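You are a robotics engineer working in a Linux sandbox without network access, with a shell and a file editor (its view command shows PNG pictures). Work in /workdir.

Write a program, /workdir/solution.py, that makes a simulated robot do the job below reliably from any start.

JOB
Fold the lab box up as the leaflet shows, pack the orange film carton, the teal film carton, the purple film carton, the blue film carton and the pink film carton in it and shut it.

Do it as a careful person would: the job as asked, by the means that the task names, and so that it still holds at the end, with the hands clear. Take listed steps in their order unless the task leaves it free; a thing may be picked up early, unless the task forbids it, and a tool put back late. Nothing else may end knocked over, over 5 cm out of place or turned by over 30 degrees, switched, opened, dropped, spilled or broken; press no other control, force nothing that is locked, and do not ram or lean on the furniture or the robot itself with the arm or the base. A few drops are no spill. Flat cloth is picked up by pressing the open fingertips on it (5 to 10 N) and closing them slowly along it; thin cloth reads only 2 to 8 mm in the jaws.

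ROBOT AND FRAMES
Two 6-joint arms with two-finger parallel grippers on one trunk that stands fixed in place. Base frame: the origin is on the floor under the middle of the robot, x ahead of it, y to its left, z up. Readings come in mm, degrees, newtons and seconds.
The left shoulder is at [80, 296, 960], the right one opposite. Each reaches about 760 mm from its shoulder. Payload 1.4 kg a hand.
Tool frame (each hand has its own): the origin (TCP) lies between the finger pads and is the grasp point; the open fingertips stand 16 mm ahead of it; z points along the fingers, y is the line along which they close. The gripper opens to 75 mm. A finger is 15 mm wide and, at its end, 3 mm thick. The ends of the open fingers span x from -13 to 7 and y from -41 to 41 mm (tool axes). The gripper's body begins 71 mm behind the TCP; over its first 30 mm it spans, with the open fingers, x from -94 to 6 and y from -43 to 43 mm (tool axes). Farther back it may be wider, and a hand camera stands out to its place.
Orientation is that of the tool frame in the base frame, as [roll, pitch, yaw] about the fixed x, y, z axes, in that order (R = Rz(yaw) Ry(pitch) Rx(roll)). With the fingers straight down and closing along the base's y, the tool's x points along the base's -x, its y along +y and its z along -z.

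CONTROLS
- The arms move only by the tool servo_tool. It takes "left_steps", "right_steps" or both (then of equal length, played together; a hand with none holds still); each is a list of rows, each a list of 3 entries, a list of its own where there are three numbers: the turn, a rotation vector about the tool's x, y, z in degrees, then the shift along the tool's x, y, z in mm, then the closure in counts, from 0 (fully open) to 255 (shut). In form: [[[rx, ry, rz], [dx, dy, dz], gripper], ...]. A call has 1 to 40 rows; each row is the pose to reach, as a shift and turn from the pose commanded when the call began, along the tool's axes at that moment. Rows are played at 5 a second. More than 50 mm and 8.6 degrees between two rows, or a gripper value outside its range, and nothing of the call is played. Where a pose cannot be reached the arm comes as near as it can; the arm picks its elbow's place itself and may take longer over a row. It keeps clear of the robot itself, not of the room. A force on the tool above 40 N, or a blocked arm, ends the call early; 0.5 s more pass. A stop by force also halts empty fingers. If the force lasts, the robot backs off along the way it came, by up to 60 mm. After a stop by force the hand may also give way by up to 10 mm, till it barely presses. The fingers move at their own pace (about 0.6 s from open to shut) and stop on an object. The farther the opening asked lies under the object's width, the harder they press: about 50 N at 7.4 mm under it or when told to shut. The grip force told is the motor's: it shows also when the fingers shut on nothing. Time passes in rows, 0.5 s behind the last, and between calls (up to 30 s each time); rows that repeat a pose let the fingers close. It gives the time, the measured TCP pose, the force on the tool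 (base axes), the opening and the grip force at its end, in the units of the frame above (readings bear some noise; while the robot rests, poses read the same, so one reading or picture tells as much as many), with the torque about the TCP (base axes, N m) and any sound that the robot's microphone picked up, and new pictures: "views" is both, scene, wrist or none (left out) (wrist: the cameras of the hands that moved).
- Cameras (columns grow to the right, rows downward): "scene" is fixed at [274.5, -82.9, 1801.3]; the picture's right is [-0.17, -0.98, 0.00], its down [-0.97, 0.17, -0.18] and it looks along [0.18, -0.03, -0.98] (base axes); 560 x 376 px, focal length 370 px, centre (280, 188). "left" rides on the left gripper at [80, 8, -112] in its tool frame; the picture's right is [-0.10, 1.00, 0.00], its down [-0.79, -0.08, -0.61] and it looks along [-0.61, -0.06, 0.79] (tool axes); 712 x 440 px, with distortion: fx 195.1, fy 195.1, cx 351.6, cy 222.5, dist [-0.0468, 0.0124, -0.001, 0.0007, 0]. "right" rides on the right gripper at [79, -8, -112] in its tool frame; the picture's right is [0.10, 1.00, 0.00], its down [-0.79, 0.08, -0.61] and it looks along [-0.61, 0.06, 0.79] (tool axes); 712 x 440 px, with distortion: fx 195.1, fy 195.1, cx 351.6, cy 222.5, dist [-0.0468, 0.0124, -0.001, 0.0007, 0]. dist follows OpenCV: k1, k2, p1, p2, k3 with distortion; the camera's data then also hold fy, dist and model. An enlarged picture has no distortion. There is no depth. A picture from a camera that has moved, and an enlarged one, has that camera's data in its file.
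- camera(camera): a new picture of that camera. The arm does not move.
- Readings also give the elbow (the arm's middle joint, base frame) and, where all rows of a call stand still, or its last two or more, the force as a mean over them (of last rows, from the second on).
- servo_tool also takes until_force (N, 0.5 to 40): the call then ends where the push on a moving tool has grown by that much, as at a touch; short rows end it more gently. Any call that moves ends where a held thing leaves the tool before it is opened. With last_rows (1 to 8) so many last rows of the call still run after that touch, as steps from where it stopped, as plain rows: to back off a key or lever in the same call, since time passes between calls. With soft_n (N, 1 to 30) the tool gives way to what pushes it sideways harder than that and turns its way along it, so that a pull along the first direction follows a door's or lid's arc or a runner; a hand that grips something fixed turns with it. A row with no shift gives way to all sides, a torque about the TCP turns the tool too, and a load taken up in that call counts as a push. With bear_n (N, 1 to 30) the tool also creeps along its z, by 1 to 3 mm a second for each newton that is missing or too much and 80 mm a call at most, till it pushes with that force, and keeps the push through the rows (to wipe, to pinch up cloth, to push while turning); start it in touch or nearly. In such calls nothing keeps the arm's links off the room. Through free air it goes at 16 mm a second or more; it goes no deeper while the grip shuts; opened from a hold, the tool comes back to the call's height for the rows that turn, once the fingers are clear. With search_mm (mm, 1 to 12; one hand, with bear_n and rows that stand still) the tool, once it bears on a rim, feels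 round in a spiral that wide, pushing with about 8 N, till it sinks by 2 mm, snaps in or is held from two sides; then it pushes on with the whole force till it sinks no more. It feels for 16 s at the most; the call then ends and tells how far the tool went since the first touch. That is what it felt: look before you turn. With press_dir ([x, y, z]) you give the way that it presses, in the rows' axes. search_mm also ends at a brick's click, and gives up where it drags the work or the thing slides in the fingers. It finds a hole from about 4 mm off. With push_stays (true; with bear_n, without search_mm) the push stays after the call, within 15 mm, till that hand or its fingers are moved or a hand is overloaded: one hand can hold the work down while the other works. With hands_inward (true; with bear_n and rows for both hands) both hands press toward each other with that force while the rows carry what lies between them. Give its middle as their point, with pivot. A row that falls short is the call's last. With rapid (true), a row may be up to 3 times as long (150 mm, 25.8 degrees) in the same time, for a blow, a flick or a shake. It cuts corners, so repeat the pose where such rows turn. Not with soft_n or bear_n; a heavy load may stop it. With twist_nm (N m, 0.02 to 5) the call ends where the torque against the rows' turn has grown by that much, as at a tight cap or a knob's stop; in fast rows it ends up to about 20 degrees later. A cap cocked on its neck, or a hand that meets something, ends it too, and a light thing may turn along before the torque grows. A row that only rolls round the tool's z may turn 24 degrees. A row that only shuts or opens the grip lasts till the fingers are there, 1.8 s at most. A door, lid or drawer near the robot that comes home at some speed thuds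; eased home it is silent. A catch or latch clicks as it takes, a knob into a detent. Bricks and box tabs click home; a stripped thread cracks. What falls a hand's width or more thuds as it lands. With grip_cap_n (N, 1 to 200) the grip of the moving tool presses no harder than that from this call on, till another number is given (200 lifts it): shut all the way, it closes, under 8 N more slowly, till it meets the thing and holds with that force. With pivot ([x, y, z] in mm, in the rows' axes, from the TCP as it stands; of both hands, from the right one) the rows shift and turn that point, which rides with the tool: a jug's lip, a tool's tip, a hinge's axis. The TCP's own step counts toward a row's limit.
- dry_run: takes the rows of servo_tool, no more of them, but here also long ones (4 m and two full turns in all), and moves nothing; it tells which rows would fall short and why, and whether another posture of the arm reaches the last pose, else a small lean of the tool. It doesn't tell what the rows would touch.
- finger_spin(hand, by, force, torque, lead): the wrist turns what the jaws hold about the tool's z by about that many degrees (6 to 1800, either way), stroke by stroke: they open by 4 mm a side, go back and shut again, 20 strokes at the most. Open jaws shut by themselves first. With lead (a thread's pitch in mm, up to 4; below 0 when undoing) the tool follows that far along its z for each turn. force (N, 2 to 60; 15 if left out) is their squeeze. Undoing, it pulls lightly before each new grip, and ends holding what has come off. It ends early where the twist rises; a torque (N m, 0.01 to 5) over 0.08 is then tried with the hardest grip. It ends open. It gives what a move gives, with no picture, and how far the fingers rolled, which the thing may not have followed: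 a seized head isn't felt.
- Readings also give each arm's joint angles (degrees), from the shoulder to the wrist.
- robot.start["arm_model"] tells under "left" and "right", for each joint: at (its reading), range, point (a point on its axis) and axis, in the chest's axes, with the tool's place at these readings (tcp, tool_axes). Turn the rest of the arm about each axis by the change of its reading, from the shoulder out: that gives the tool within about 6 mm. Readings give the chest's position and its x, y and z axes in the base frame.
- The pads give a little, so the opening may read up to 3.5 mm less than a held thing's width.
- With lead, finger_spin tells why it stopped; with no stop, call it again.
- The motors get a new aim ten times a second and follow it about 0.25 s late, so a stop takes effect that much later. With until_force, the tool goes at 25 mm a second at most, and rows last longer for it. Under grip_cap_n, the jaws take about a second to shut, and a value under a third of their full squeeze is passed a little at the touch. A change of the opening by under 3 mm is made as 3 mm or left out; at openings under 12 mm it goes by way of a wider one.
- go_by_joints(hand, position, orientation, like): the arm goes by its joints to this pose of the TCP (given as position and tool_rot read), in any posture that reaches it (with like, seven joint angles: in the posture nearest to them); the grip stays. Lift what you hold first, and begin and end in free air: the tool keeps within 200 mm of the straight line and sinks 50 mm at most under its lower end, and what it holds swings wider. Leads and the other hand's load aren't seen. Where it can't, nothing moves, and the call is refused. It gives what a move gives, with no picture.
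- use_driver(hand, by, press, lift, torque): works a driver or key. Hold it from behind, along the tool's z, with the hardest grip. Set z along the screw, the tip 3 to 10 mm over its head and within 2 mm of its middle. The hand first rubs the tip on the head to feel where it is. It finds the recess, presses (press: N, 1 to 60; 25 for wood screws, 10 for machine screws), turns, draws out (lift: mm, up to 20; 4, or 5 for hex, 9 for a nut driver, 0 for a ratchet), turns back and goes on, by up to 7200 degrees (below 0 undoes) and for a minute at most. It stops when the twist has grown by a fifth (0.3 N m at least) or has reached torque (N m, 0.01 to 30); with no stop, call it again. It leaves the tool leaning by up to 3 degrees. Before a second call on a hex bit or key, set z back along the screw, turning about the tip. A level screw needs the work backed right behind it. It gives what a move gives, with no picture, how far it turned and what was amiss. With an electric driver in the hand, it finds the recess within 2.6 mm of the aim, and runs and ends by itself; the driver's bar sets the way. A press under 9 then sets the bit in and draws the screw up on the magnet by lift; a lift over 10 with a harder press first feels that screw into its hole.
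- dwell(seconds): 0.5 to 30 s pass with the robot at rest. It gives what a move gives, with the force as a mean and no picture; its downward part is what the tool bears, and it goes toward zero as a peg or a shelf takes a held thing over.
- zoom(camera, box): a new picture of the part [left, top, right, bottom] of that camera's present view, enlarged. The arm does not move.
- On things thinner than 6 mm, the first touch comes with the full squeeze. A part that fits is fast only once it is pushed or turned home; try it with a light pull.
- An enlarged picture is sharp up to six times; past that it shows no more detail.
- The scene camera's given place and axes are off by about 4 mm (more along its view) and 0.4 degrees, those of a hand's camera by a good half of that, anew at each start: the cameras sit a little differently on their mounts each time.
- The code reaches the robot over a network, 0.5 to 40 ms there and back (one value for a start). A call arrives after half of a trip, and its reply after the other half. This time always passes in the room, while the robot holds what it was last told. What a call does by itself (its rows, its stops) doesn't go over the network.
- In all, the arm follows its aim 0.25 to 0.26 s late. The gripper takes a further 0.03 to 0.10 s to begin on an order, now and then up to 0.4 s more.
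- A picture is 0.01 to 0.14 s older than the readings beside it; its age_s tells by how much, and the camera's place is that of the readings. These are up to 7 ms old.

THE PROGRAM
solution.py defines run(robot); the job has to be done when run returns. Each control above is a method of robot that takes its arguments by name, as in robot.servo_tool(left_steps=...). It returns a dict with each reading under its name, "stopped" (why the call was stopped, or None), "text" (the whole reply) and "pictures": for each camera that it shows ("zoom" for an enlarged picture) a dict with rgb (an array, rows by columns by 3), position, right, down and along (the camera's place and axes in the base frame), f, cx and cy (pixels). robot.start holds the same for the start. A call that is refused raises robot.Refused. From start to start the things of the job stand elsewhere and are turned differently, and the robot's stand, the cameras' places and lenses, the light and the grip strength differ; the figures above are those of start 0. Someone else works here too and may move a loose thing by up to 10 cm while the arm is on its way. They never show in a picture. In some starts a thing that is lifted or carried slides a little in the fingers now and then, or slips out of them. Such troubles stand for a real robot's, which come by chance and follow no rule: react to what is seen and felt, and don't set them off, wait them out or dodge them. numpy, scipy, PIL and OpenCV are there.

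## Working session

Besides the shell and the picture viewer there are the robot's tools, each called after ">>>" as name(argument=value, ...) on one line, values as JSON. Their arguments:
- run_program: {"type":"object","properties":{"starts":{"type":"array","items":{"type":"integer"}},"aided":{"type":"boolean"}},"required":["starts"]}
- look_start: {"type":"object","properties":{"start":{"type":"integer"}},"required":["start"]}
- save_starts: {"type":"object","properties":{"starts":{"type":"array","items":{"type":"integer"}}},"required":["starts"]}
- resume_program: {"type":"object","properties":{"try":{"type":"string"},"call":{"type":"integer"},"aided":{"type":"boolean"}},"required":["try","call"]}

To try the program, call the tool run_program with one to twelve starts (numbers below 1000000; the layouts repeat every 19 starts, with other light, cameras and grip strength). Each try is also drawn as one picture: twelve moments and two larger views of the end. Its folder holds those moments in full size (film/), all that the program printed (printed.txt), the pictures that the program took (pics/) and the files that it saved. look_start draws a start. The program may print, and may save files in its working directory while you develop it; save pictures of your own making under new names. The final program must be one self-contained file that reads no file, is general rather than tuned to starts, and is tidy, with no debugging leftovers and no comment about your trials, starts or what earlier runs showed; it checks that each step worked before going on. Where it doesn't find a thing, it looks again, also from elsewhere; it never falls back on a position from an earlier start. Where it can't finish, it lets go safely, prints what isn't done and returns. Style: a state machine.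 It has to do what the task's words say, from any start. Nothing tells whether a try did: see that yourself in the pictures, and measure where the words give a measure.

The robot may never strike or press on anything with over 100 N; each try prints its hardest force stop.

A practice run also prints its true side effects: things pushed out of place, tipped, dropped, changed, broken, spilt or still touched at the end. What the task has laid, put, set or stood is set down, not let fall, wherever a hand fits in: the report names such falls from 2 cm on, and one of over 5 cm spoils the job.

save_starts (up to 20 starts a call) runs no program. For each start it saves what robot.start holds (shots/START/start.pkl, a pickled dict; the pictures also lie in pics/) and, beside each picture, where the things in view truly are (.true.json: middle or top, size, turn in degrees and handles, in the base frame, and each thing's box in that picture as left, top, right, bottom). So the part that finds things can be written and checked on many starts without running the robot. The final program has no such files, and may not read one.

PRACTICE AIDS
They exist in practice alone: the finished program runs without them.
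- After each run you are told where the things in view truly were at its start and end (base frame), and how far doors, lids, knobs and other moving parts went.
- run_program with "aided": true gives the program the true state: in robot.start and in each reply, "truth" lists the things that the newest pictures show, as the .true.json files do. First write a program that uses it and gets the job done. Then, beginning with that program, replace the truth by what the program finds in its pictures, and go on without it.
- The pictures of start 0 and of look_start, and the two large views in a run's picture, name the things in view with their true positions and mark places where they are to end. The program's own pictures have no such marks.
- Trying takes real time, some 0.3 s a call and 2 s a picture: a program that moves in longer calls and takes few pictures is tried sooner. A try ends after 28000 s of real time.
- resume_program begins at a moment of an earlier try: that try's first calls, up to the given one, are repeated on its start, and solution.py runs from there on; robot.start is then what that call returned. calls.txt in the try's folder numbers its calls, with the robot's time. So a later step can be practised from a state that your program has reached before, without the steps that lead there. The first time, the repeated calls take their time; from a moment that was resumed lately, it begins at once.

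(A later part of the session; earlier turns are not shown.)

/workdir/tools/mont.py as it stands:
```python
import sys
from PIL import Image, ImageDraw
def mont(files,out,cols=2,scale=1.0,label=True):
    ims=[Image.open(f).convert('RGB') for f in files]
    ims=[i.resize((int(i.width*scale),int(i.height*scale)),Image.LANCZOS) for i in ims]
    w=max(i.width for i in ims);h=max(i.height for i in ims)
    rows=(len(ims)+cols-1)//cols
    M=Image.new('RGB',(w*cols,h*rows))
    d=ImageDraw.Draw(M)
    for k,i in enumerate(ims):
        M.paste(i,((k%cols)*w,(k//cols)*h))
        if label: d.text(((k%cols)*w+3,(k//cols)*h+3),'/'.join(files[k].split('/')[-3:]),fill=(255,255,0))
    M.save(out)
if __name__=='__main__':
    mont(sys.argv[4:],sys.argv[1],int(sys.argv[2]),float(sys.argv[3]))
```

>>> run_program(starts=[1,20,5], aided=true)

```text
start 1: the program ran to its end; ended at 73 s after 35 calls; force stops 0; side effects: none; picture: runs/003_start1/film.png
truly, at the start (base frame, mm): lab box middle [362.0, -31.0, 741.0], turned 170.0 degrees; orange film carton middle [397.0, 204.0, 754.0], turned -136.0 degrees; lab box inside top [362.0, -33.0, 743.0], turned 170.0 degrees; teal film carton middle [584.0, 69.0, 754.0], turned 102.0 degrees; purple film carton middle [585.0, -30.0, 754.0], turned -62.0 degrees; blue film carton middle [531.0, -116.0, 758.0], turned -18.0 degrees; pink film carton middle [530.0, -267.0, 758.0], turned 175.0 degrees; green-taped lens middle [365.0, 515.0, 773.0], turned -105.0 degrees; green-dotted cap middle [270.0, 485.0, 746.0], turned 90.0 degrees; yellow-dotted cap middle [365.0, 425.0, 746.0], turned 90.0 degrees; grey lens cup middle [270.0, 575.0, 750.0], turned 90.0 degrees; blue-taped lens middle [365.0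, 610.0, 769.0], turned -80.0 degrees; white-taped lens middle [465.0, 515.0, 776.0], turned -95.0 degrees; lab box lid flap middle [313.0, -314.0, 741.0], turned to 0.0 degrees (shut 90.0, open 0.0); blue-dotted cap middle [460.0, 425.0, 746.0], turned 90.0 degrees; yellow-taped lens middle [465.0, 610.0, 763.0], turned -70.0 degrees
truly, at the end (base frame, mm): lab box middle [362.0, -31.0, 741.0], turned 170.0 degrees; orange film carton middle [397.0, 204.0, 754.0], turned -136.0 degrees; lab box inside top [362.0, -33.0, 743.0], turned 170.0 degrees; teal film carton middle [584.0, 69.0, 754.0], turned 102.0 degrees; purple film carton middle [585.0, -30.0, 754.0], turned -62.0 degrees; blue film carton middle [531.0, -116.0, 758.0], turned -18.0 degrees; pink film carton middle [530.0, -267.0, 758.0], turned 175.0 degrees; green-dotted cap middle [270.0, 485.0, 746.0], turned 90.0 degrees; green-taped lens middle [365.0, 515.0, 773.0], turned -105.0 degrees; grey lens cup middle [270.0, 575.0, 750.0], turned 90.0 degrees; yellow-dotted cap middle [365.0, 425.0, 746.0], turned 90.0 degrees; blue-taped lens middle [365.0, 610.0, 769.0], turned -80.0 degrees; lab box lid flap middle [313.0, -314.0, 741.0], turned to 0.0 degrees (shut 90.0, open 0.0); white-taped lens middle [465.0, 515.0, 776.0], turned -95.0 degrees; blue-dotted cap middle [460.0, 425.0, 746.0], turned 90.0 degrees; yellow-taped lens middle [465.0, 610.0, 763.0], turned -70.0 degrees
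truly, parts that move: lab box lid flap turns from 90 (shut) to 0 (open) degrees: 0 at the start, 0 to 0 on the way, 0 at the end; lab box front wall turns from 90 (shut) to 0 (open) degrees: -0 at the start, -0 to -0 on the way, -0 at the end; lab box right side turns from 90 (shut) to 0 (open) degrees: -0 at the start, -0 to -0 on the way, -0 at the end; lab box wall top turns from 90 (shut) to 0 (open) degrees: -0 at the start, -0 to -0 on the way, -0 at the end; lab box left side turns from 90 (shut) to 0 (open) degrees: -0 at the start, -0 to -0 on the way, -0 at the end; lab box back wall turns from 90 (shut) to 0 (open) degrees: -0 at the start, -0 to -0 on the way, -0 at the end; lab box right front ear turns from 90 (shut) to 0 (open) degrees: -0 at the start, -0 to -0 on the way, -0 at the end; lab box inner wall turns from 90 (shut) to 0 (open) degrees: 0 at the start, 0 to 0 on the way, 0 at the end
0, 83.6, 51.9, 89.5, 46.5] None
right t 45.6 cmd [460.5 -48.4 841. ] err [-0.8  3.1  8.1] [ 0.8 -0.7 -0.4] F [-7.8, -3.6, -1.5] q [29.0, 61.0, 0.0, 42.4, 75.6, 89.6, 39.4] None
right t 47.4 cmd [ 443.1 -146.8  841. ] err [ -1.5   2.7 -10.6] [-0.3  1.8 -0.4] F [7.0, 2.7, -0.3] q [19.1, 47.5, 0.0, 72.1, 62.2, 89.7, 29.5] None
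right t 50.1 cmd [ 348.1 -109.8  841. ] err [-1.9 -0.1 -5.7] [-0.5  1.2 -0.8] F [3.5, 2.9, -0.9] q [35.2, 32.9, 0.0, 96.0, 52.4, 89.7, -14.0] None
right t 54.7 cmd [ 348.1 -109.8  841. ] err [-2.1  1.  -4.3] [-0.1  1.2  0.9] F [2.3, 1.4, -0.3] q [26.3, 23.1, 0.0, 110.7, 47.4, 89.6, 95.4] None
right t 56.2 cmd [ 344.6 -129.5  841. ] err [-1.   3.  -4.3] [-0.1  1.1  7.5] F [3.6, 1.4, -1.1] q [24.5, 17.9, 0.0, 118.0, 45.2, 89.6, 117.0] None
right t 60.0 cmd [353.3 -80.2 841. ] err [-4.1  0.9  2.9] [-0.1 -0.4  5.6] F [-3.8, -1.7, 0.3] q [22.5, 23.4, 0.0, 114.7, 26.9, 63.8, 30.3] None
right t 62.8 cmd [353.3 -80.2 841. ] err [-4.4  3.7  3.8] [ 1.4 -0.1  6.8] F [-5.5, -4.0, 0.1] q [41.7, 53.8, 0.0, 62.8, 84.5, 109.7, 48.6] None
right t 65.1 cmd [421.1 -41.4 841. ] err [-11.5   8.9  -8.7] [-0.7  1.5  6. ] F [3.2, 3.5, -0.8] q [41.5, 32.3, 0.0, 98.4, 28.8, 110.5, 41.4] None
right t 67.3 cmd [421.1 -41.4 841. ] err [-7.2 10.2  3.7] [-0.7 -8.8  6.2] F [-5.1, -2.4, -0.1] q [31.5, 66.8, 0.0, 35.0, 87.1, 83.3, 34.7] None
right t 69.0 cmd [362. -31. 941.] err [-23.8   2.5 -12.7] [-0.5 -6.2  6.8] F [3.8, 2.9, 1.8] q [41.6, 29.2, 0.0, 78.7, 67.5, 94.3, 44.6] None
time_s: 69.0
left_position: [234.1, 480.3, 940.7]
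left_tool_rot: [-178.3, 10.7, -179.3]
left_contact_force: [-1.1, -1.7, -2.1]
left_mean force: [-2.07, -2.16, -1.27]
left_wrist_torque: [0.01, -0.03, -0.02]
left_opening: 74.9
left_grip_force: 0.0
left_joint angles: [-44.9, -3.2, 0.0, 115.6, 61.1, 81.3, -43.8]
left_elbow: [64.1, 304.1, 1223.9]
right_position: [338.2, -28.5, 928.3]
right_tool_rot: [179.8, 6.2, 176.8]
right_contact_force: [3.8, 2.9, 1.8]
right_mean force: [3.36, 2.7, 1.19]
right_wrist_torque: [-0.01, 0.07, 0.04]
right_opening: 74.9
right_grip_force: 0.1
right_joint angles: [41.6, 29.2, 0.0, 78.7, 67.5, 94.3, 44.6]
right_elbow: [171.1, -201.0, 1190.0]
right joints allow a turn about the tool's z of: [70.0, -170.0]
chest position: [-0.0, -0.0, 960.2]
chest axes: [[1.0, 0.0, 0.0], [0.0, 1.0, 0.0], [0.0, 0.0, 1.0]]
right t 72.6 cmd [ 300. -450. 1000.] err [ 17.   -2.9 -11.1] [-1.4 -7.9  4.7] F [-2.9, 1.0, -2.5] q [-27.8, 7.0, 0.0, 94.3, 71.2, 87.3, -32.2] None
real 54.242109537124634

start 20: the program ran to its end; ended at 74 s after 35 calls; force stops 0; side effects: none; picture: runs/003_start20/film.png
truly, at the start (base frame, mm): lab box middle [362.0, -31.0, 741.0], turned 170.0 degrees; orange film carton middle [397.0, 204.0, 754.0], turned -136.0 degrees; lab box inside top [362.0, -33.0, 743.0], turned 170.0 degrees; teal film carton middle [584.0, 69.0, 754.0], turned 102.0 degrees; purple film carton middle [585.0, -30.0, 754.0], turned -62.0 degrees; blue film carton middle [531.0, -116.0, 758.0], turned -18.0 degrees; pink film carton middle [530.0, -267.0, 758.0], turned 175.0 degrees; lab box right front ear middle [276.0, 88.0, 741.0], turned to -0.0 degrees (shut 90.0, open 0.0); lab box inner wall middle [389.0, 121.0, 741.0], turned to 0.0 degrees (shut 90.0, open 0.0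); lab box wall top middle [384.0, 95.0, 741.0], turned to -0.0 degrees (shut 90.0, open 0.0); lab box front wall middle [380.0, 68.0, 741.0], turned to -0.0 degrees (shut 90.0, open 0.0); lab box right side middle [258.0, -13.0, 741.0], turned to -0.0 degrees (shut 90.0, open 0.0); lab box back wall middle [345.0, -131.0, 741.0], turned to -0.0 degrees (shut 90.0, open 0.0); lab box right lid wing middle [234.0, -211.0, 741.0], turned to 0.0 degrees (shut 90.0, open 0.0); lab box lid middle [328.0, -225.0, 741.0], turned to 0.0 degrees (shut 90.0, open 0.0); lab box right back ear middle [241.0, -112.0, 741.0], turned to 0.0 degrees (shut 90.0, open 0.0)
truly, at the end (base frame, mm): lab box middle [362.0, -31.0, 741.0], turned 170.0 degrees; orange film carton middle [397.0, 204.0, 754.0], turned -136.0 degrees; lab box inside top [362.0, -33.0, 743.0], turned 170.0 degrees; teal film carton middle [584.0, 69.0, 754.0], turned 102.0 degrees; purple film carton middle [585.0, -30.0, 754.0], turned -62.0 degrees; blue film carton middle [531.0, -116.0, 758.0], turned -18.0 degrees; pink film carton middle [530.0, -267.0, 758.0], turned 175.0 degrees; green-taped lens middle [365.0, 515.0, 773.0], turned -105.0 degrees; yellow-dotted cap middle [365.0, 425.0, 746.0], turned 90.0 degrees; lab box lid flap middle [313.0, -314.0, 741.0], turned to 0.0 degrees (shut 90.0, open 0.0); white-taped lens middle [465.0, 515.0, 776.0], turned -95.0 degrees; blue-dotted cap middle [460.0, 425.0, 746.0], turned 90.0 degrees; yellow-taped lens middle [465.0, 610.0, 763.0], turned -70.0 degrees; lab box lid middle [328.0, -225.0, 741.0], turned to 0.0 degrees (shut 90.0, open 0.0); lab box left lid wing middle [422.0, -244.0, 741.0], turned to 0.0 degrees (shut 90.0, open 0.0); lab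 box right lid wing middle [234.0, -211.0, 741.0], turned to 0.0 degrees (shut 90.0, open 0.0)
truly, parts that move: lab box right front ear turns from 90 (shut) to 0 (open) degrees: -0 at the start, -0 to -0 on the way, -0 at the end; lab box inner wall turns from 90 (shut) to 0 (open) degrees: 0 at the start, 0 to 0 on the way, 0 at the end; lab box wall top turns from 90 (shut) to 0 (open) degrees: -0 at the start, -0 to -0 on the way, -0 at the end; lab box front wall turns from 90 (shut) to 0 (open) degrees: -0 at the start, -0 to -0 on the way, -0 at the end; lab box right side turns from 90 (shut) to 0 (open) degrees: -0 at the start, -0 to -0 on the way, -0 at the end; lab box back wall turns from 90 (shut) to 0 (open) degrees: -0 at the start, -0 to -0 on the way, -0 at the end; lab box right lid wing turns from 90 (shut) to 0 (open) degrees: 0 at the start, 0 to 0 on the way, 0 at the end; lab box lid turns from 90 (shut) to 0 (open) degrees: 0 at the start, 0 to 0 on the way, 0 at the end
7.1, 43.6, 0.0, 84.4, 51.2, 89.6, 46.6] None
right t 46.6 cmd [460.5 -48.4 841. ] err [0.8 3.4 9.4] [ 0.9 -1.  -0.4] F [-8.1, -3.7, -1.3] q [29.0, 61.0, 0.0, 42.0, 75.7, 89.7, 39.3] None
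right t 48.4 cmd [ 443.1 -146.8  841. ] err [-1.4  0.2 -9.6] [-0.2  1.5 -0.5] F [6.9, 2.8, -0.9] q [18.8, 47.0, 0.0, 72.9, 61.7, 89.7, 29.3] None
right t 51.1 cmd [ 348.1 -109.8  841. ] err [-1.5  0.1 -6.4] [-0.5  1.4 -0.7] F [3.7, 3.1, -1.6] q [35.2, 33.1, 0.0, 95.9, 52.5, 89.7, -14.1] None
right t 55.8 cmd [ 348.1 -109.8  841. ] err [-2.3  1.1 -5.7] [-0.3  1.3  0.9] F [3.9, 2.2, -1.5] q [26.3, 23.3, 0.0, 110.7, 47.3, 89.6, 95.4] None
right t 57.4 cmd [ 344.6 -129.5  841. ] err [-0.5  2.8 -4.9] [-0.1  1.2  7.6] F [4.3, 1.8, -1.2] q [24.5, 18.1, 0.0, 117.9, 45.2, 89.6, 116.9] None
right t 61.1 cmd [353.3 -80.2 841. ] err [-4.4  0.6  1.1] [-0.1 -0.5  5.7] F [-4.6, -0.8, 0.5] q [22.4, 23.6, 0.0, 114.9, 26.5, 63.7, 30.1] None
right t 63.8 cmd [353.3 -80.2 841. ] err [-4.   3.7  2.9] [ 1.6 -0.3  6.6] F [-3.0, -4.7, 0.2] q [41.6, 53.5, 0.0, 63.4, 83.9, 109.7, 48.7] None
right t 66.1 cmd [421.1 -41.4 841. ] err [-10.4   8.3  -9.1] [-0.5  1.2  6.2] F [3.2, 3.7, -0.5] q [41.3, 32.2, 0.0, 98.8, 28.2, 110.5, 41.2] None
right t 68.3 cmd [421.1 -41.4 841. ] err [-7.5  9.7  2.9] [-0.6 -8.8  6.2] F [-6.7, -4.5, -0.1] q [31.4, 66.4, 0.0, 36.1, 86.5, 83.2, 34.6] None
right t 70.0 cmd [362. -31. 941.] err [-24.6   3.  -12. ] [-0.4 -6.1  7.1] F [4.2, 3.5, 1.3] q [41.7, 29.1, 0.0, 78.8, 67.6, 94.1, 44.4] None
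time_s: 70.0
left_position: [230.5, 476.0, 943.1]
left_tool_rot: [-178.4, 10.2, -179.0]
left_contact_force: [-3.1, -3.5, -1.5]
left_mean force: [-2.03, -2.56, -1.77]
left_wrist_torque: [0.04, 0.01, 0.05]
left_opening: 75.1
left_grip_force: 0.0
left_joint angles: [-44.4, -4.3, 0.0, 116.1, 61.9, 81.8, -43.2]
left_elbow: [60.0, 300.0, 1223.1]
right_position: [337.4, -28.0, 929.0]
right_tool_rot: [179.7, 6.1, 177.1]
right_contact_force: [4.2, 3.5, 1.3]
right_mean force: [3.7, 2.92, 1.28]
right_wrist_torque: [-0.01, 0.04, 0.04]
right_opening: 75.1
right_grip_force: 0.1
right_joint angles: [41.7, 29.1, 0.0, 78.8, 67.6, 94.1, 44.4]
right_elbow: [171.0, -201.0, 1191.1]
right joints allow a turn about the tool's z of: [70.0, -170.0]
chest position: [0.1, -0.0, 960.1]
chest axes: [[1.0, 0.0, 0.0], [0.0, 1.0, 0.0], [0.0, 0.0, 1.0]]
right t 73.5 cmd [ 300. -450. 1000.] err [15.5 -2.4 -9.4] [-1.5 -7.6  4.7] F [-2.0, 1.2, -2.4] q [-27.7, 6.8, 0.0, 94.1, 71.7, 87.5, -32.3] None
real 54.31425738334656

start 5: the program ran to its end; ended at 74 s after 35 calls; force stops 0; side effects: none; picture: runs/003_start5/film.png
truly, at the start (base frame, mm): lab box middle [328.0, 95.0, 741.0], turned 176.0 degrees; orange film carton middle [562.0, 38.0, 754.0], turned 94.0 degrees; lab box inside top [328.0, 93.0, 743.0], turned 176.0 degrees; teal film carton middle [519.0, -58.0, 754.0], turned 64.0 degrees; purple film carton middle [525.0, 155.0, 754.0], turned 114.0 degrees; blue film carton middle [514.0, -151.0, 758.0], turned -91.0 degrees; pink film carton middle [354.0, -290.0, 758.0], turned -5.0 degrees; lab box front wall middle [336.0, 196.0, 741.0], turned to -0.0 degrees (shut 90.0, open 0.0); lab box wall top middle [338.0, 223.0, 741.0], turned to -0.0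 degrees (shut 90.0, open 0.0); lab box inner wall middle [340.0, 250.0, 741.0], turned to 0.0 degrees (shut 90.0, open 0.0); lab box left front ear middle [441.0, 190.0, 741.0], turned to -0.0 degrees (shut 90.0, open 0.0); lab box left side middle [434.0, 87.0, 741.0], turned to -0.0 degrees (shut 90.0, open 0.0); lab box right front ear middle [230.0, 205.0, 741.0], turned to -0.0 degrees (shut 90.0, open 0.0); lab box right side middle [223.0, 103.0, 741.0], turned to -0.0 degrees (shut 90.0, open 0.0); lab box lid flap middle [307.0, -191.0, 741.0], turned to 0.0 degrees (shut 90.0, open 0.0); lab box lid middle [314.0, -101.0, 741.0], turned to 0.0 degrees (shut 90.0, open 0.0)
truly, at the end (base frame, mm): lab box middle [328.0, 95.0, 741.0], turned 176.0 degrees; orange film carton middle [562.0, 38.0, 754.0], turned 94.0 degrees; lab box inside top [328.0, 93.0, 743.0], turned 176.0 degrees; teal film carton middle [519.0, -58.0, 754.0], turned 64.0 degrees; purple film carton middle [525.0, 155.0, 754.0], turned 114.0 degrees; blue film carton middle [514.0, -151.0, 758.0], turned -91.0 degrees; pink film carton middle [354.0, -290.0, 758.0], turned -5.0 degrees; green-taped lens middle [315.0, 515.0, 773.0], turned -105.0 degrees; yellow-dotted cap middle [315.0, 425.0, 746.0], turned 90.0 degrees; white-taped lens middle [415.0, 515.0, 776.0], turned -95.0 degrees; green-dotted cap middle [220.0, 485.0, 746.0], turned 90.0 degrees; blue-dotted cap middle [410.0, 425.0, 746.0], turned 90.0 degrees; blue-taped lens middle [315.0, 610.0, 769.0], turned -80.0 degrees; grey lens cup middle [220.0, 575.0, 750.0], turned 90.0 degrees; yellow-taped lens middle [415.0, 610.0, 763.0], turned -70.0 degrees; lab box inner wall middle [340.0, 250.0, 741.0], turned to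 0.0 degrees (shut 90.0, open 0.0)
truly, parts that move: lab box front wall turns from 90 (shut) to 0 (open) degrees: -0 at the start, -0 to -0 on the way, -0 at the end; lab box wall top turns from 90 (shut) to 0 (open) degrees: -0 at the start, -0 to -0 on the way, -0 at the end; lab box inner wall turns from 90 (shut) to 0 (open) degrees: 0 at the start, 0 to 0 on the way, 0 at the end; lab box left front ear turns from 90 (shut) to 0 (open) degrees: -0 at the start, -0 to -0 on the way, -0 at the end; lab box left side turns from 90 (shut) to 0 (open) degrees: -0 at the start, -0 to -0 on the way, -0 at the end; lab box right front ear turns from 90 (shut) to 0 (open) degrees: -0 at the start, -0 to -0 on the way, -0 at the end; lab box right side turns from 90 (shut) to 0 (open) degrees: -0 at the start, -0 to -0 on the way, -0 at the end; lab box lid flap turns from 90 (shut) to 0 (open) degrees: 0 at the start, 0 to 0 on the way, 0 at the end
9.5, 52.0] None
right t 47.1 cmd [427.8  88.  841. ] err [-13.1 -27.9  -3.3] [ 2.4 -2.1 -0.1] F [-2.2, -1.4, -0.2] q [41.7, 75.0, 0.0, 17.1, 84.8, 89.6, 45.8] None
right t 48.9 cmd [420.8 -11.7 841. ] err [-20.3 -40.  -14.2] [-0.4  1.2 -0.3] F [6.6, 3.6, -0.7] q [32.4, 48.6, 0.0, 70.8, 61.8, 89.7, 36.7] None
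right t 51.6 cmd [322.4  15.2 841. ] err [-19.9 -39.9 -11.8] [-0.6  1.1 -0.6] F [4.4, 3.3, -1.3] q [49.2, 38.2, 0.0, 88.7, 54.2, 89.5, -6.2] None
right t 56.1 cmd [322.4  15.2 841. ] err [-20.6 -39.3 -10.8] [-0.3  1.   0.7] F [3.5, 2.8, -1.6] q [41.9, 26.6, 0.0, 107.1, 47.2, 89.6, 105.2] None
right t 57.3 cmd [321.   -4.8 841. ] err [-19.5 -28.2 -10.6] [-0.1  0.9 18.6] F [2.5, 3.1, -0.2] q [41.4, 23.6, 0.0, 111.5, 45.7, 89.5, 116.7] None
right t 61.0 cmd [324.5  45.1 841. ] err [-29.  -31.8  -1.9] [-0.1 -1.4 16.4] F [-3.7, -2.3, 0.7] q [39.5, 28.8, 0.0, 107.6, 27.9, 64.3, 30.3] None
right t 63.8 cmd [324.5  45.1 841. ] err [-31.5 -30.   -1. ] [ 3.4 -0.4 17.4] F [-3.1, -3.7, -0.4] q [57.1, 59.5, 0.0, 52.3, 87.0, 109.4, 47.2] None
right t 66.1 cmd [387.9  90.8 841. ] err [-49.7 -18.2 -13.9] [ 0.3  0.3 16.8] F [2.3, 4.7, -1.2] q [56.9, 36.4, 0.0, 93.5, 27.6, 110.0, 40.2] None
right t 68.1 cmd [387.9  90.8 841. ] err [-42.5 -10.8  -2.9] [  3.4 -15.3  16.6] F [-5.6, -5.0, -0.7] q [48.5, 70.4, 0.0, 27.5, 84.5, 85.6, 35.3] None
right t 69.8 cmd [328.  95. 941.] err [-70.  -40.3 -24. ] [  2.4 -11.4  18.1] F [1.3, 3.6, 0.1] q [59.4, 28.9, 0.0, 81.6, 60.3, 97.2, 44.7] None
time_s: 69.8
left_position: [298.7, 449.7, 999.3]
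left_tool_rot: [179.5, 0.2, -179.9]
left_contact_force: [-3.9, -1.8, -3.2]
left_mean force: [-3.43, -2.34, -2.49]
left_wrist_torque: [0.03, -0.01, 0.01]
left_opening: 75.1
left_grip_force: 0.0
left_joint angles: [-27.7, 10.2, 0.0, 89.0, 80.3, 90.4, -27.6]
left_elbow: [119.1, 331.1, 1220.0]
right_position: [258.0, 54.7, 917.0]
right_tool_rot: [178.6, 11.5, -166.0]
right_contact_force: [1.3, 3.6, 0.1]
right_mean force: [2.02, 4.16, 1.11]
right_wrist_torque: [0.04, 0.03, 0.08]
right_opening: 75.1
right_grip_force: 0.0
right_joint angles: [59.4, 28.9, 0.0, 81.6, 60.3, 97.2, 44.7]
right_elbow: [135.1, -173.0, 1191.0]
right joints allow a turn about the tool's z of: [70.0, -170.0]
chest position: [0.2, -0.0, 960.1]
chest axes: [[1.0, 0.0, 0.0], [0.0, 1.0, 0.0], [0.0, 0.0, 1.0]]
right t 74.2 cmd [ 300. -450. 1000.] err [ 85.3 -31.3 -34.4] [  1.4 -13.3  16. ] F [-4.1, 1.9, -1.5] q [-28.5, 19.8, 0.0, 83.5, 66.8, 81.1, -43.7] None
real 55.31368684768677
```

```bash
cd /workdir; ls runs runs/*start1; cat runs/*start1/printed.txt
```

```text
runs:
002_start0
003_start1
003_start20
003_start5

runs/003_start1:
calls.txt
film
film.png
log.pkl
pics
printed.txt
solution.py
/workdir/runs/003_start1 ['.link', 'solution.py', 'printed.txt', 'pics'] 2
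left t 1.0 cmd [ 300.  450. 1000.] err [-1.1  3.  -0.5] [ 0.8 -0.6 -0.4] F [-3.5, -1.2, -2.6] q [-28.1, 10.1, 0.0, 89.0, 80.0, 90.4, -28.5] None
right t 1.0 cmd [ 300. -450. 1000.] err [-1.  -3.1 -1.4] [-0.3 -0.4  1.1] F [-3.5, 2.1, -1.5] q [-28.2, 10.4, 0.0, 88.9, 80.2, 90.1, -29.3] None
time_s: 1.0
left_position: [298.9, 453.0, 999.5]
left_tool_rot: [179.2, 0.6, 179.6]
left_contact_force: [-3.5, -1.2, -2.6]
left_wrist_torque: [0.05, -0.04, 0.0]
left_opening: 74.9
left_grip_force: 0.1
left_joint angles: [-28.1, 10.1, 0.0, 89.0, 80.0, 90.4, -28.5]
left_elbow: [118.0, 330.9, 1219.9]
right_position: [299.0, -453.1, 998.6]
right_tool_rot: [-179.7, 0.4, -178.9]
right_contact_force: [-3.5, 2.1, -1.5]
right_wrist_torque: [-0.08, 0.01, 0.03]
right_opening: 74.9
right_grip_force: 0.0
right_joint angles: [-28.2, 10.4, 0.0, 88.9, 80.2, 90.1, -29.3]
right_elbow: [120.0, -332.3, 1219.9]
left joints allow a turn about the tool's z of: [90.0, -150.0]
right joints allow a turn about the tool's z of: [150.0, -90.0]
chest position: [-0.0, -0.0, 960.2]
chest axes: [[1.0, 0.0, 0.0], [0.0, 1.0, 0.0], [0.0, 0.0, 1.0]]
dict_keys(['stopped', 'text', '4.95 times; it has an f, cx and cy of its own', 'truth', 'pictures']) 16
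real 2.632164716720581
left t 5.2 cmd [362. -31. 941.] err [-0.9 19.   6.8] [-1.3 -0.7 -0.2] F [-5.0, 5.9, -2.4] q [42.7, 48.5, 0.0, 43.0, 87.1, 89.5, 32.5] None
left t 6.7 cmd [362. -31. 861.] err [-2.7 19.9  2.8] [-0.4  0.3  0. ] F [2.7, -2.1, 0.7] q [42.8, 48.5, 0.0, 62.4, 69.1, 89.6, 32.8] None
left t 8.1 cmd [362. -31. 801.] err [-1.2 18.   9.1] [-0.9 -0.4  0.1] F [-0.5, 0.1, 1.5] q [42.8, 51.2, 0.0, 69.7, 58.2, 89.6, 32.9] None
left t 9.2 cmd [460.5 -48.4 841. ] err [-23.6  14.7  -4.9] [-3.2 -3.2  1. ] F [-2.3, 1.1, 0.1] q [38.9, 75.2, 0.0, 16.9, 83.4, 89.6, 30.0] None
left t 11.0 cmd [477.8  50.1 841. ] err [-37.4  28.6 -22.2] [0.5 1.4 1.1] F [6.6, -3.4, -0.2] q [28.2, 56.6, 0.0, 58.0, 66.9, 89.8, 19.3] None
left t 13.9 cmd [375.9  47.8 841. ] err [-35.6  27.  -17.8] [0.6 1.2 1.2] F [4.2, -3.8, -0.6] q [41.8, 36.5, 0.0, 93.1, 51.8, 89.6, -27.0] None
left t 18.4 cmd [375.9  47.8 841. ] err [-36.3  24.5 -16.6] [ 0.3  1.  -0.6] F [2.7, -3.8, -0.7] q [32.1, 29.5, 0.0, 104.1, 47.4, 89.7, 81.5] None
left t 20.4 cmd [379.4  67.5 841. ] err [-35.5  24.8 -17.3] [ 0.3  1.1 -0.5] F [4.4, -2.0, -1.0] q [29.3, 24.1, 0.0, 112.6, 44.4, 89.7, 108.8] None
left t 24.2 cmd [370.7  18.2 841. ] err [-31.7  28.   -9.4] [-0.1 -1.   1.3] F [-3.8, 1.1, 0.9] q [28.2, 30.1, 0.0, 107.3, 30.9, 62.3, 22.2] None
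left t 26.9 cmd [370.7  18.2 841. ] err [-31.9  24.1  -8.7] [-1.6 -0.1  0.5] F [-3.6, 5.8, -0.2] q [48.1, 56.0, 0.0, 61.2, 81.2, 112.1, 42.3] None
left t 29.3 cmd [421.1 -41.4 841. ] err [-35.3  27.1 -19.9] [1.  0.6 0.7] F [3.2, -4.0, -1.2] q [47.6, 34.6, 0.0, 98.0, 24.2, 108.3, 34.3] None
left t 31.2 cmd [421.1 -41.4 841. ] err [-29.6  23.8  -7.5] [ -2.7 -12.8   0.8] F [-6.5, 5.2, -0.8] q [39.6, 69.8, 0.0, 30.4, 85.5, 86.1, 30.2] None
left t 33.0 cmd [362. -31. 941.] err [-53.9  30.4 -28.5] [-2.  -9.7  0.2] F [3.3, -3.1, 2.0] q [49.0, 27.3, 0.0, 85.0, 59.8, 95.9, 38.7] None
time_s: 33.0
left_position: [308.1, -0.6, 912.5]
left_tool_rot: [-179.7, 9.9, 170.2]
left_contact_force: [3.3, -3.1, 2.0]
left_mean force: [2.61, -2.94, 0.77]
left_wrist_torque: [0.04, 0.05, -0.05]
left_opening: 74.9
left_grip_force: 0.1
left_joint angles: [49.0, 27.3, 0.0, 85.0, 59.8, 95.9, 38.7]
left_elbow: [153.3, 194.0, 1195.1]
right_position: [297.9, -451.4, 998.9]
right_tool_rot: [-179.9, 0.1, -179.7]
right_contact_force: [-3.6, 0.9, -1.7]
right_mean force: [-3.26, 1.43, -1.96]
right_wrist_torque: [0.0, -0.01, 0.03]
right_opening: 74.9
right_grip_force: 0.1
right_joint angles: [-28.2, 10.4, 0.0, 88.9, 80.5, 90.1, -28.5]
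right_elbow: [120.0, -332.3, 1219.9]
left joints allow a turn about the tool's z of: [160.0, -80.0]
chest position: [-0.0, -0.0, 960.2]
chest axes: [[1.0, 0.0, 0.0], [0.0, 1.0, 0.0], [0.0, 0.0, 1.0]]
left t 37.0 cmd [ 300.  450. 1000.] err [-65.3  30.9 -59.6] [ -1.2 -10.8   1.6] F [-1.7, -2.9, -1.8] q [-44.8, -3.4, 0.0, 115.9, 60.5, 81.6, -42.7] None
real 27.030301809310913
right t 40.9 cmd [362. -31. 941.] err [-1.7 -0.6  3.5] [ 0.7 -0.2  0.7] F [-5.1, -3.5, -2.0] q [37.1, 36.6, 0.0, 64.2, 78.6, 89.5, 46.4] None
right t 42.5 cmd [362. -31. 861.] err [1.7 1.5 9.8] [ 0.9 -0.5  0.5] F [0.7, 0.9, 2.1] q [37.0, 38.8, 0.0, 77.4, 62.8, 89.5, 46.5] None
right t 43.8 cmd [362. -31. 801.] err [1.6 2.7 6.5] [ 0.7 -0.1  0.6] F [-0.5, 1.4, 0.7] q [37.2, 44.0, 0.0, 83.6, 51.9, 89.5, 46.5] None
right t 45.6 cmd [460.5 -48.4 841. ] err [-0.8  3.1  8.1] [ 0.8 -0.7 -0.4] F [-7.8, -3.6, -1.5] q [29.0, 61.0, 0.0, 42.4, 75.6, 89.6, 39.4] None
right t 47.4 cmd [ 443.1 -146.8  841. ] err [ -1.5   2.7 -10.6] [-0.3  1.8 -0.4] F [7.0, 2.7, -0.3] q [19.1, 47.5, 0.0, 72.1, 62.2, 89.7, 29.5] None
right t 50.1 cmd [ 348.1 -109.8  841. ] err [-1.9 -0.1 -5.7] [-0.5  1.2 -0.8] F [3.5, 2.9, -0.9] q [35.2, 32.9, 0.0, 96.0, 52.4, 89.7, -14.0] None
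right t 54.7 cmd [ 348.1 -109.8  841. ] err [-2.1  1.  -4.3] [-0.1  1.2  0.9] F [2.3, 1.4, -0.3] q [26.3, 23.1, 0.0, 110.7, 47.4, 89.6, 95.4] None
right t 56.2 cmd [ 344.6 -129.5  841. ] err [-1.   3.  -4.3] [-0.1  1.1  7.5] F [3.6, 1.4, -1.1] q [24.5, 17.9, 0.0, 118.0, 45.2, 89.6, 117.0] None
right t 60.0 cmd [353.3 -80.2 841. ] err [-4.1  0.9  2.9] [-0.1 -0.4  5.6] F [-3.8, -1.7, 0.3] q [22.5, 23.4, 0.0, 114.7, 26.9, 63.8, 30.3] None
right t 62.8 cmd [353.3 -80.2 841. ] err [-4.4  3.7  3.8] [ 1.4 -0.1  6.8] F [-5.5, -4.0, 0.1] q [41.7, 53.8, 0.0, 62.8, 84.5, 109.7, 48.6] None
right t 65.1 cmd [421.1 -41.4 841. ] err [-11.5   8.9  -8.7] [-0.7  1.5  6. ] F [3.2, 3.5, -0.8] q [41.5, 32.3, 0.0, 98.4, 28.8, 110.5, 41.4] None
right t 67.3 cmd [421.1 -41.4 841. ] err [-7.2 10.2  3.7] [-0.7 -8.8  6.2] F [-5.1, -2.4, -0.1] q [31.5, 66.8, 0.0, 35.0, 87.1, 83.3, 34.7] None
right t 69.0 cmd [362. -31. 941.] err [-23.8   2.5 -12.7] [-0.5 -6.2  6.8] F [3.8, 2.9, 1.8] q [41.6, 29.2, 0.0, 78.7, 67.5, 94.3, 44.6] None
time_s: 69.0
left_position: [234.1, 480.3, 940.7]
left_tool_rot: [-178.3, 10.7, -179.3]
left_contact_force: [-1.1, -1.7, -2.1]
left_mean force: [-2.07, -2.16, -1.27]
left_wrist_torque: [0.01, -0.03, -0.02]
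left_opening: 74.9
left_grip_force: 0.0
left_joint angles: [-44.9, -3.2, 0.0, 115.6, 61.1, 81.3, -43.8]
left_elbow: [64.1, 304.1, 1223.9]
right_position: [338.2, -28.5, 928.3]
right_tool_rot: [179.8, 6.2, 176.8]
right_contact_force: [3.8, 2.9, 1.8]
right_mean force: [3.36, 2.7, 1.19]
right_wrist_torque: [-0.01, 0.07, 0.04]
right_opening: 74.9
right_grip_force: 0.1
right_joint angles: [41.6, 29.2, 0.0, 78.7, 67.5, 94.3, 44.6]
right_elbow: [171.1, -201.0, 1190.0]
right joints allow a turn about the tool's z of: [70.0, -170.0]
chest position: [-0.0, -0.0, 960.2]
chest axes: [[1.0, 0.0, 0.0], [0.0, 1.0, 0.0], [0.0, 0.0, 1.0]]
right t 72.6 cmd [ 300. -450. 1000.] err [ 17.   -2.9 -11.1] [-1.4 -7.9  4.7] F [-2.9, 1.0, -2.5] q [-27.8, 7.0, 0.0, 94.3, 71.2, 87.3, -32.2] None
real 54.242109537124634
```

```bash
cd /workdir; ls runs/003_start1/pics | grep png | tr '\n' ' '; python3 tools/mont.py view/a.png 2 1 $(ls runs/003_start1/pics/*right.png | sed -n '2,9p'); python3 tools/mont.py view/b.png 3 1 runs/003_start20/film/*.png; head -5 runs/003_start1/calls.txt
```

```text
000_left.png 000_right.png 000_scene.png 002_zoom.png 003_zoom.png 004_zoom.png 005_zoom.png 006_zoom.png 007_zoom.png 008_left.png 010_left.png 011_left.png 012_left.png 013_left.png 015_left.png 016_left.png 018_left.png 019_left.png 021_left.png 022_left.png 024_left.png 025_left.png 028_right.png 029_right.png 031_right.png 032_right.png 033_right.png 034_right.png 036_right.png 037_right.png 039_right.png 040_right.png 042_right.png 043_right.png 044_right.png 1 1.0 s servo_tool
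2 1.0 s zoom
3 1.1 s zoom
4 1.1 s zoom
5 1.1 s zoom
```

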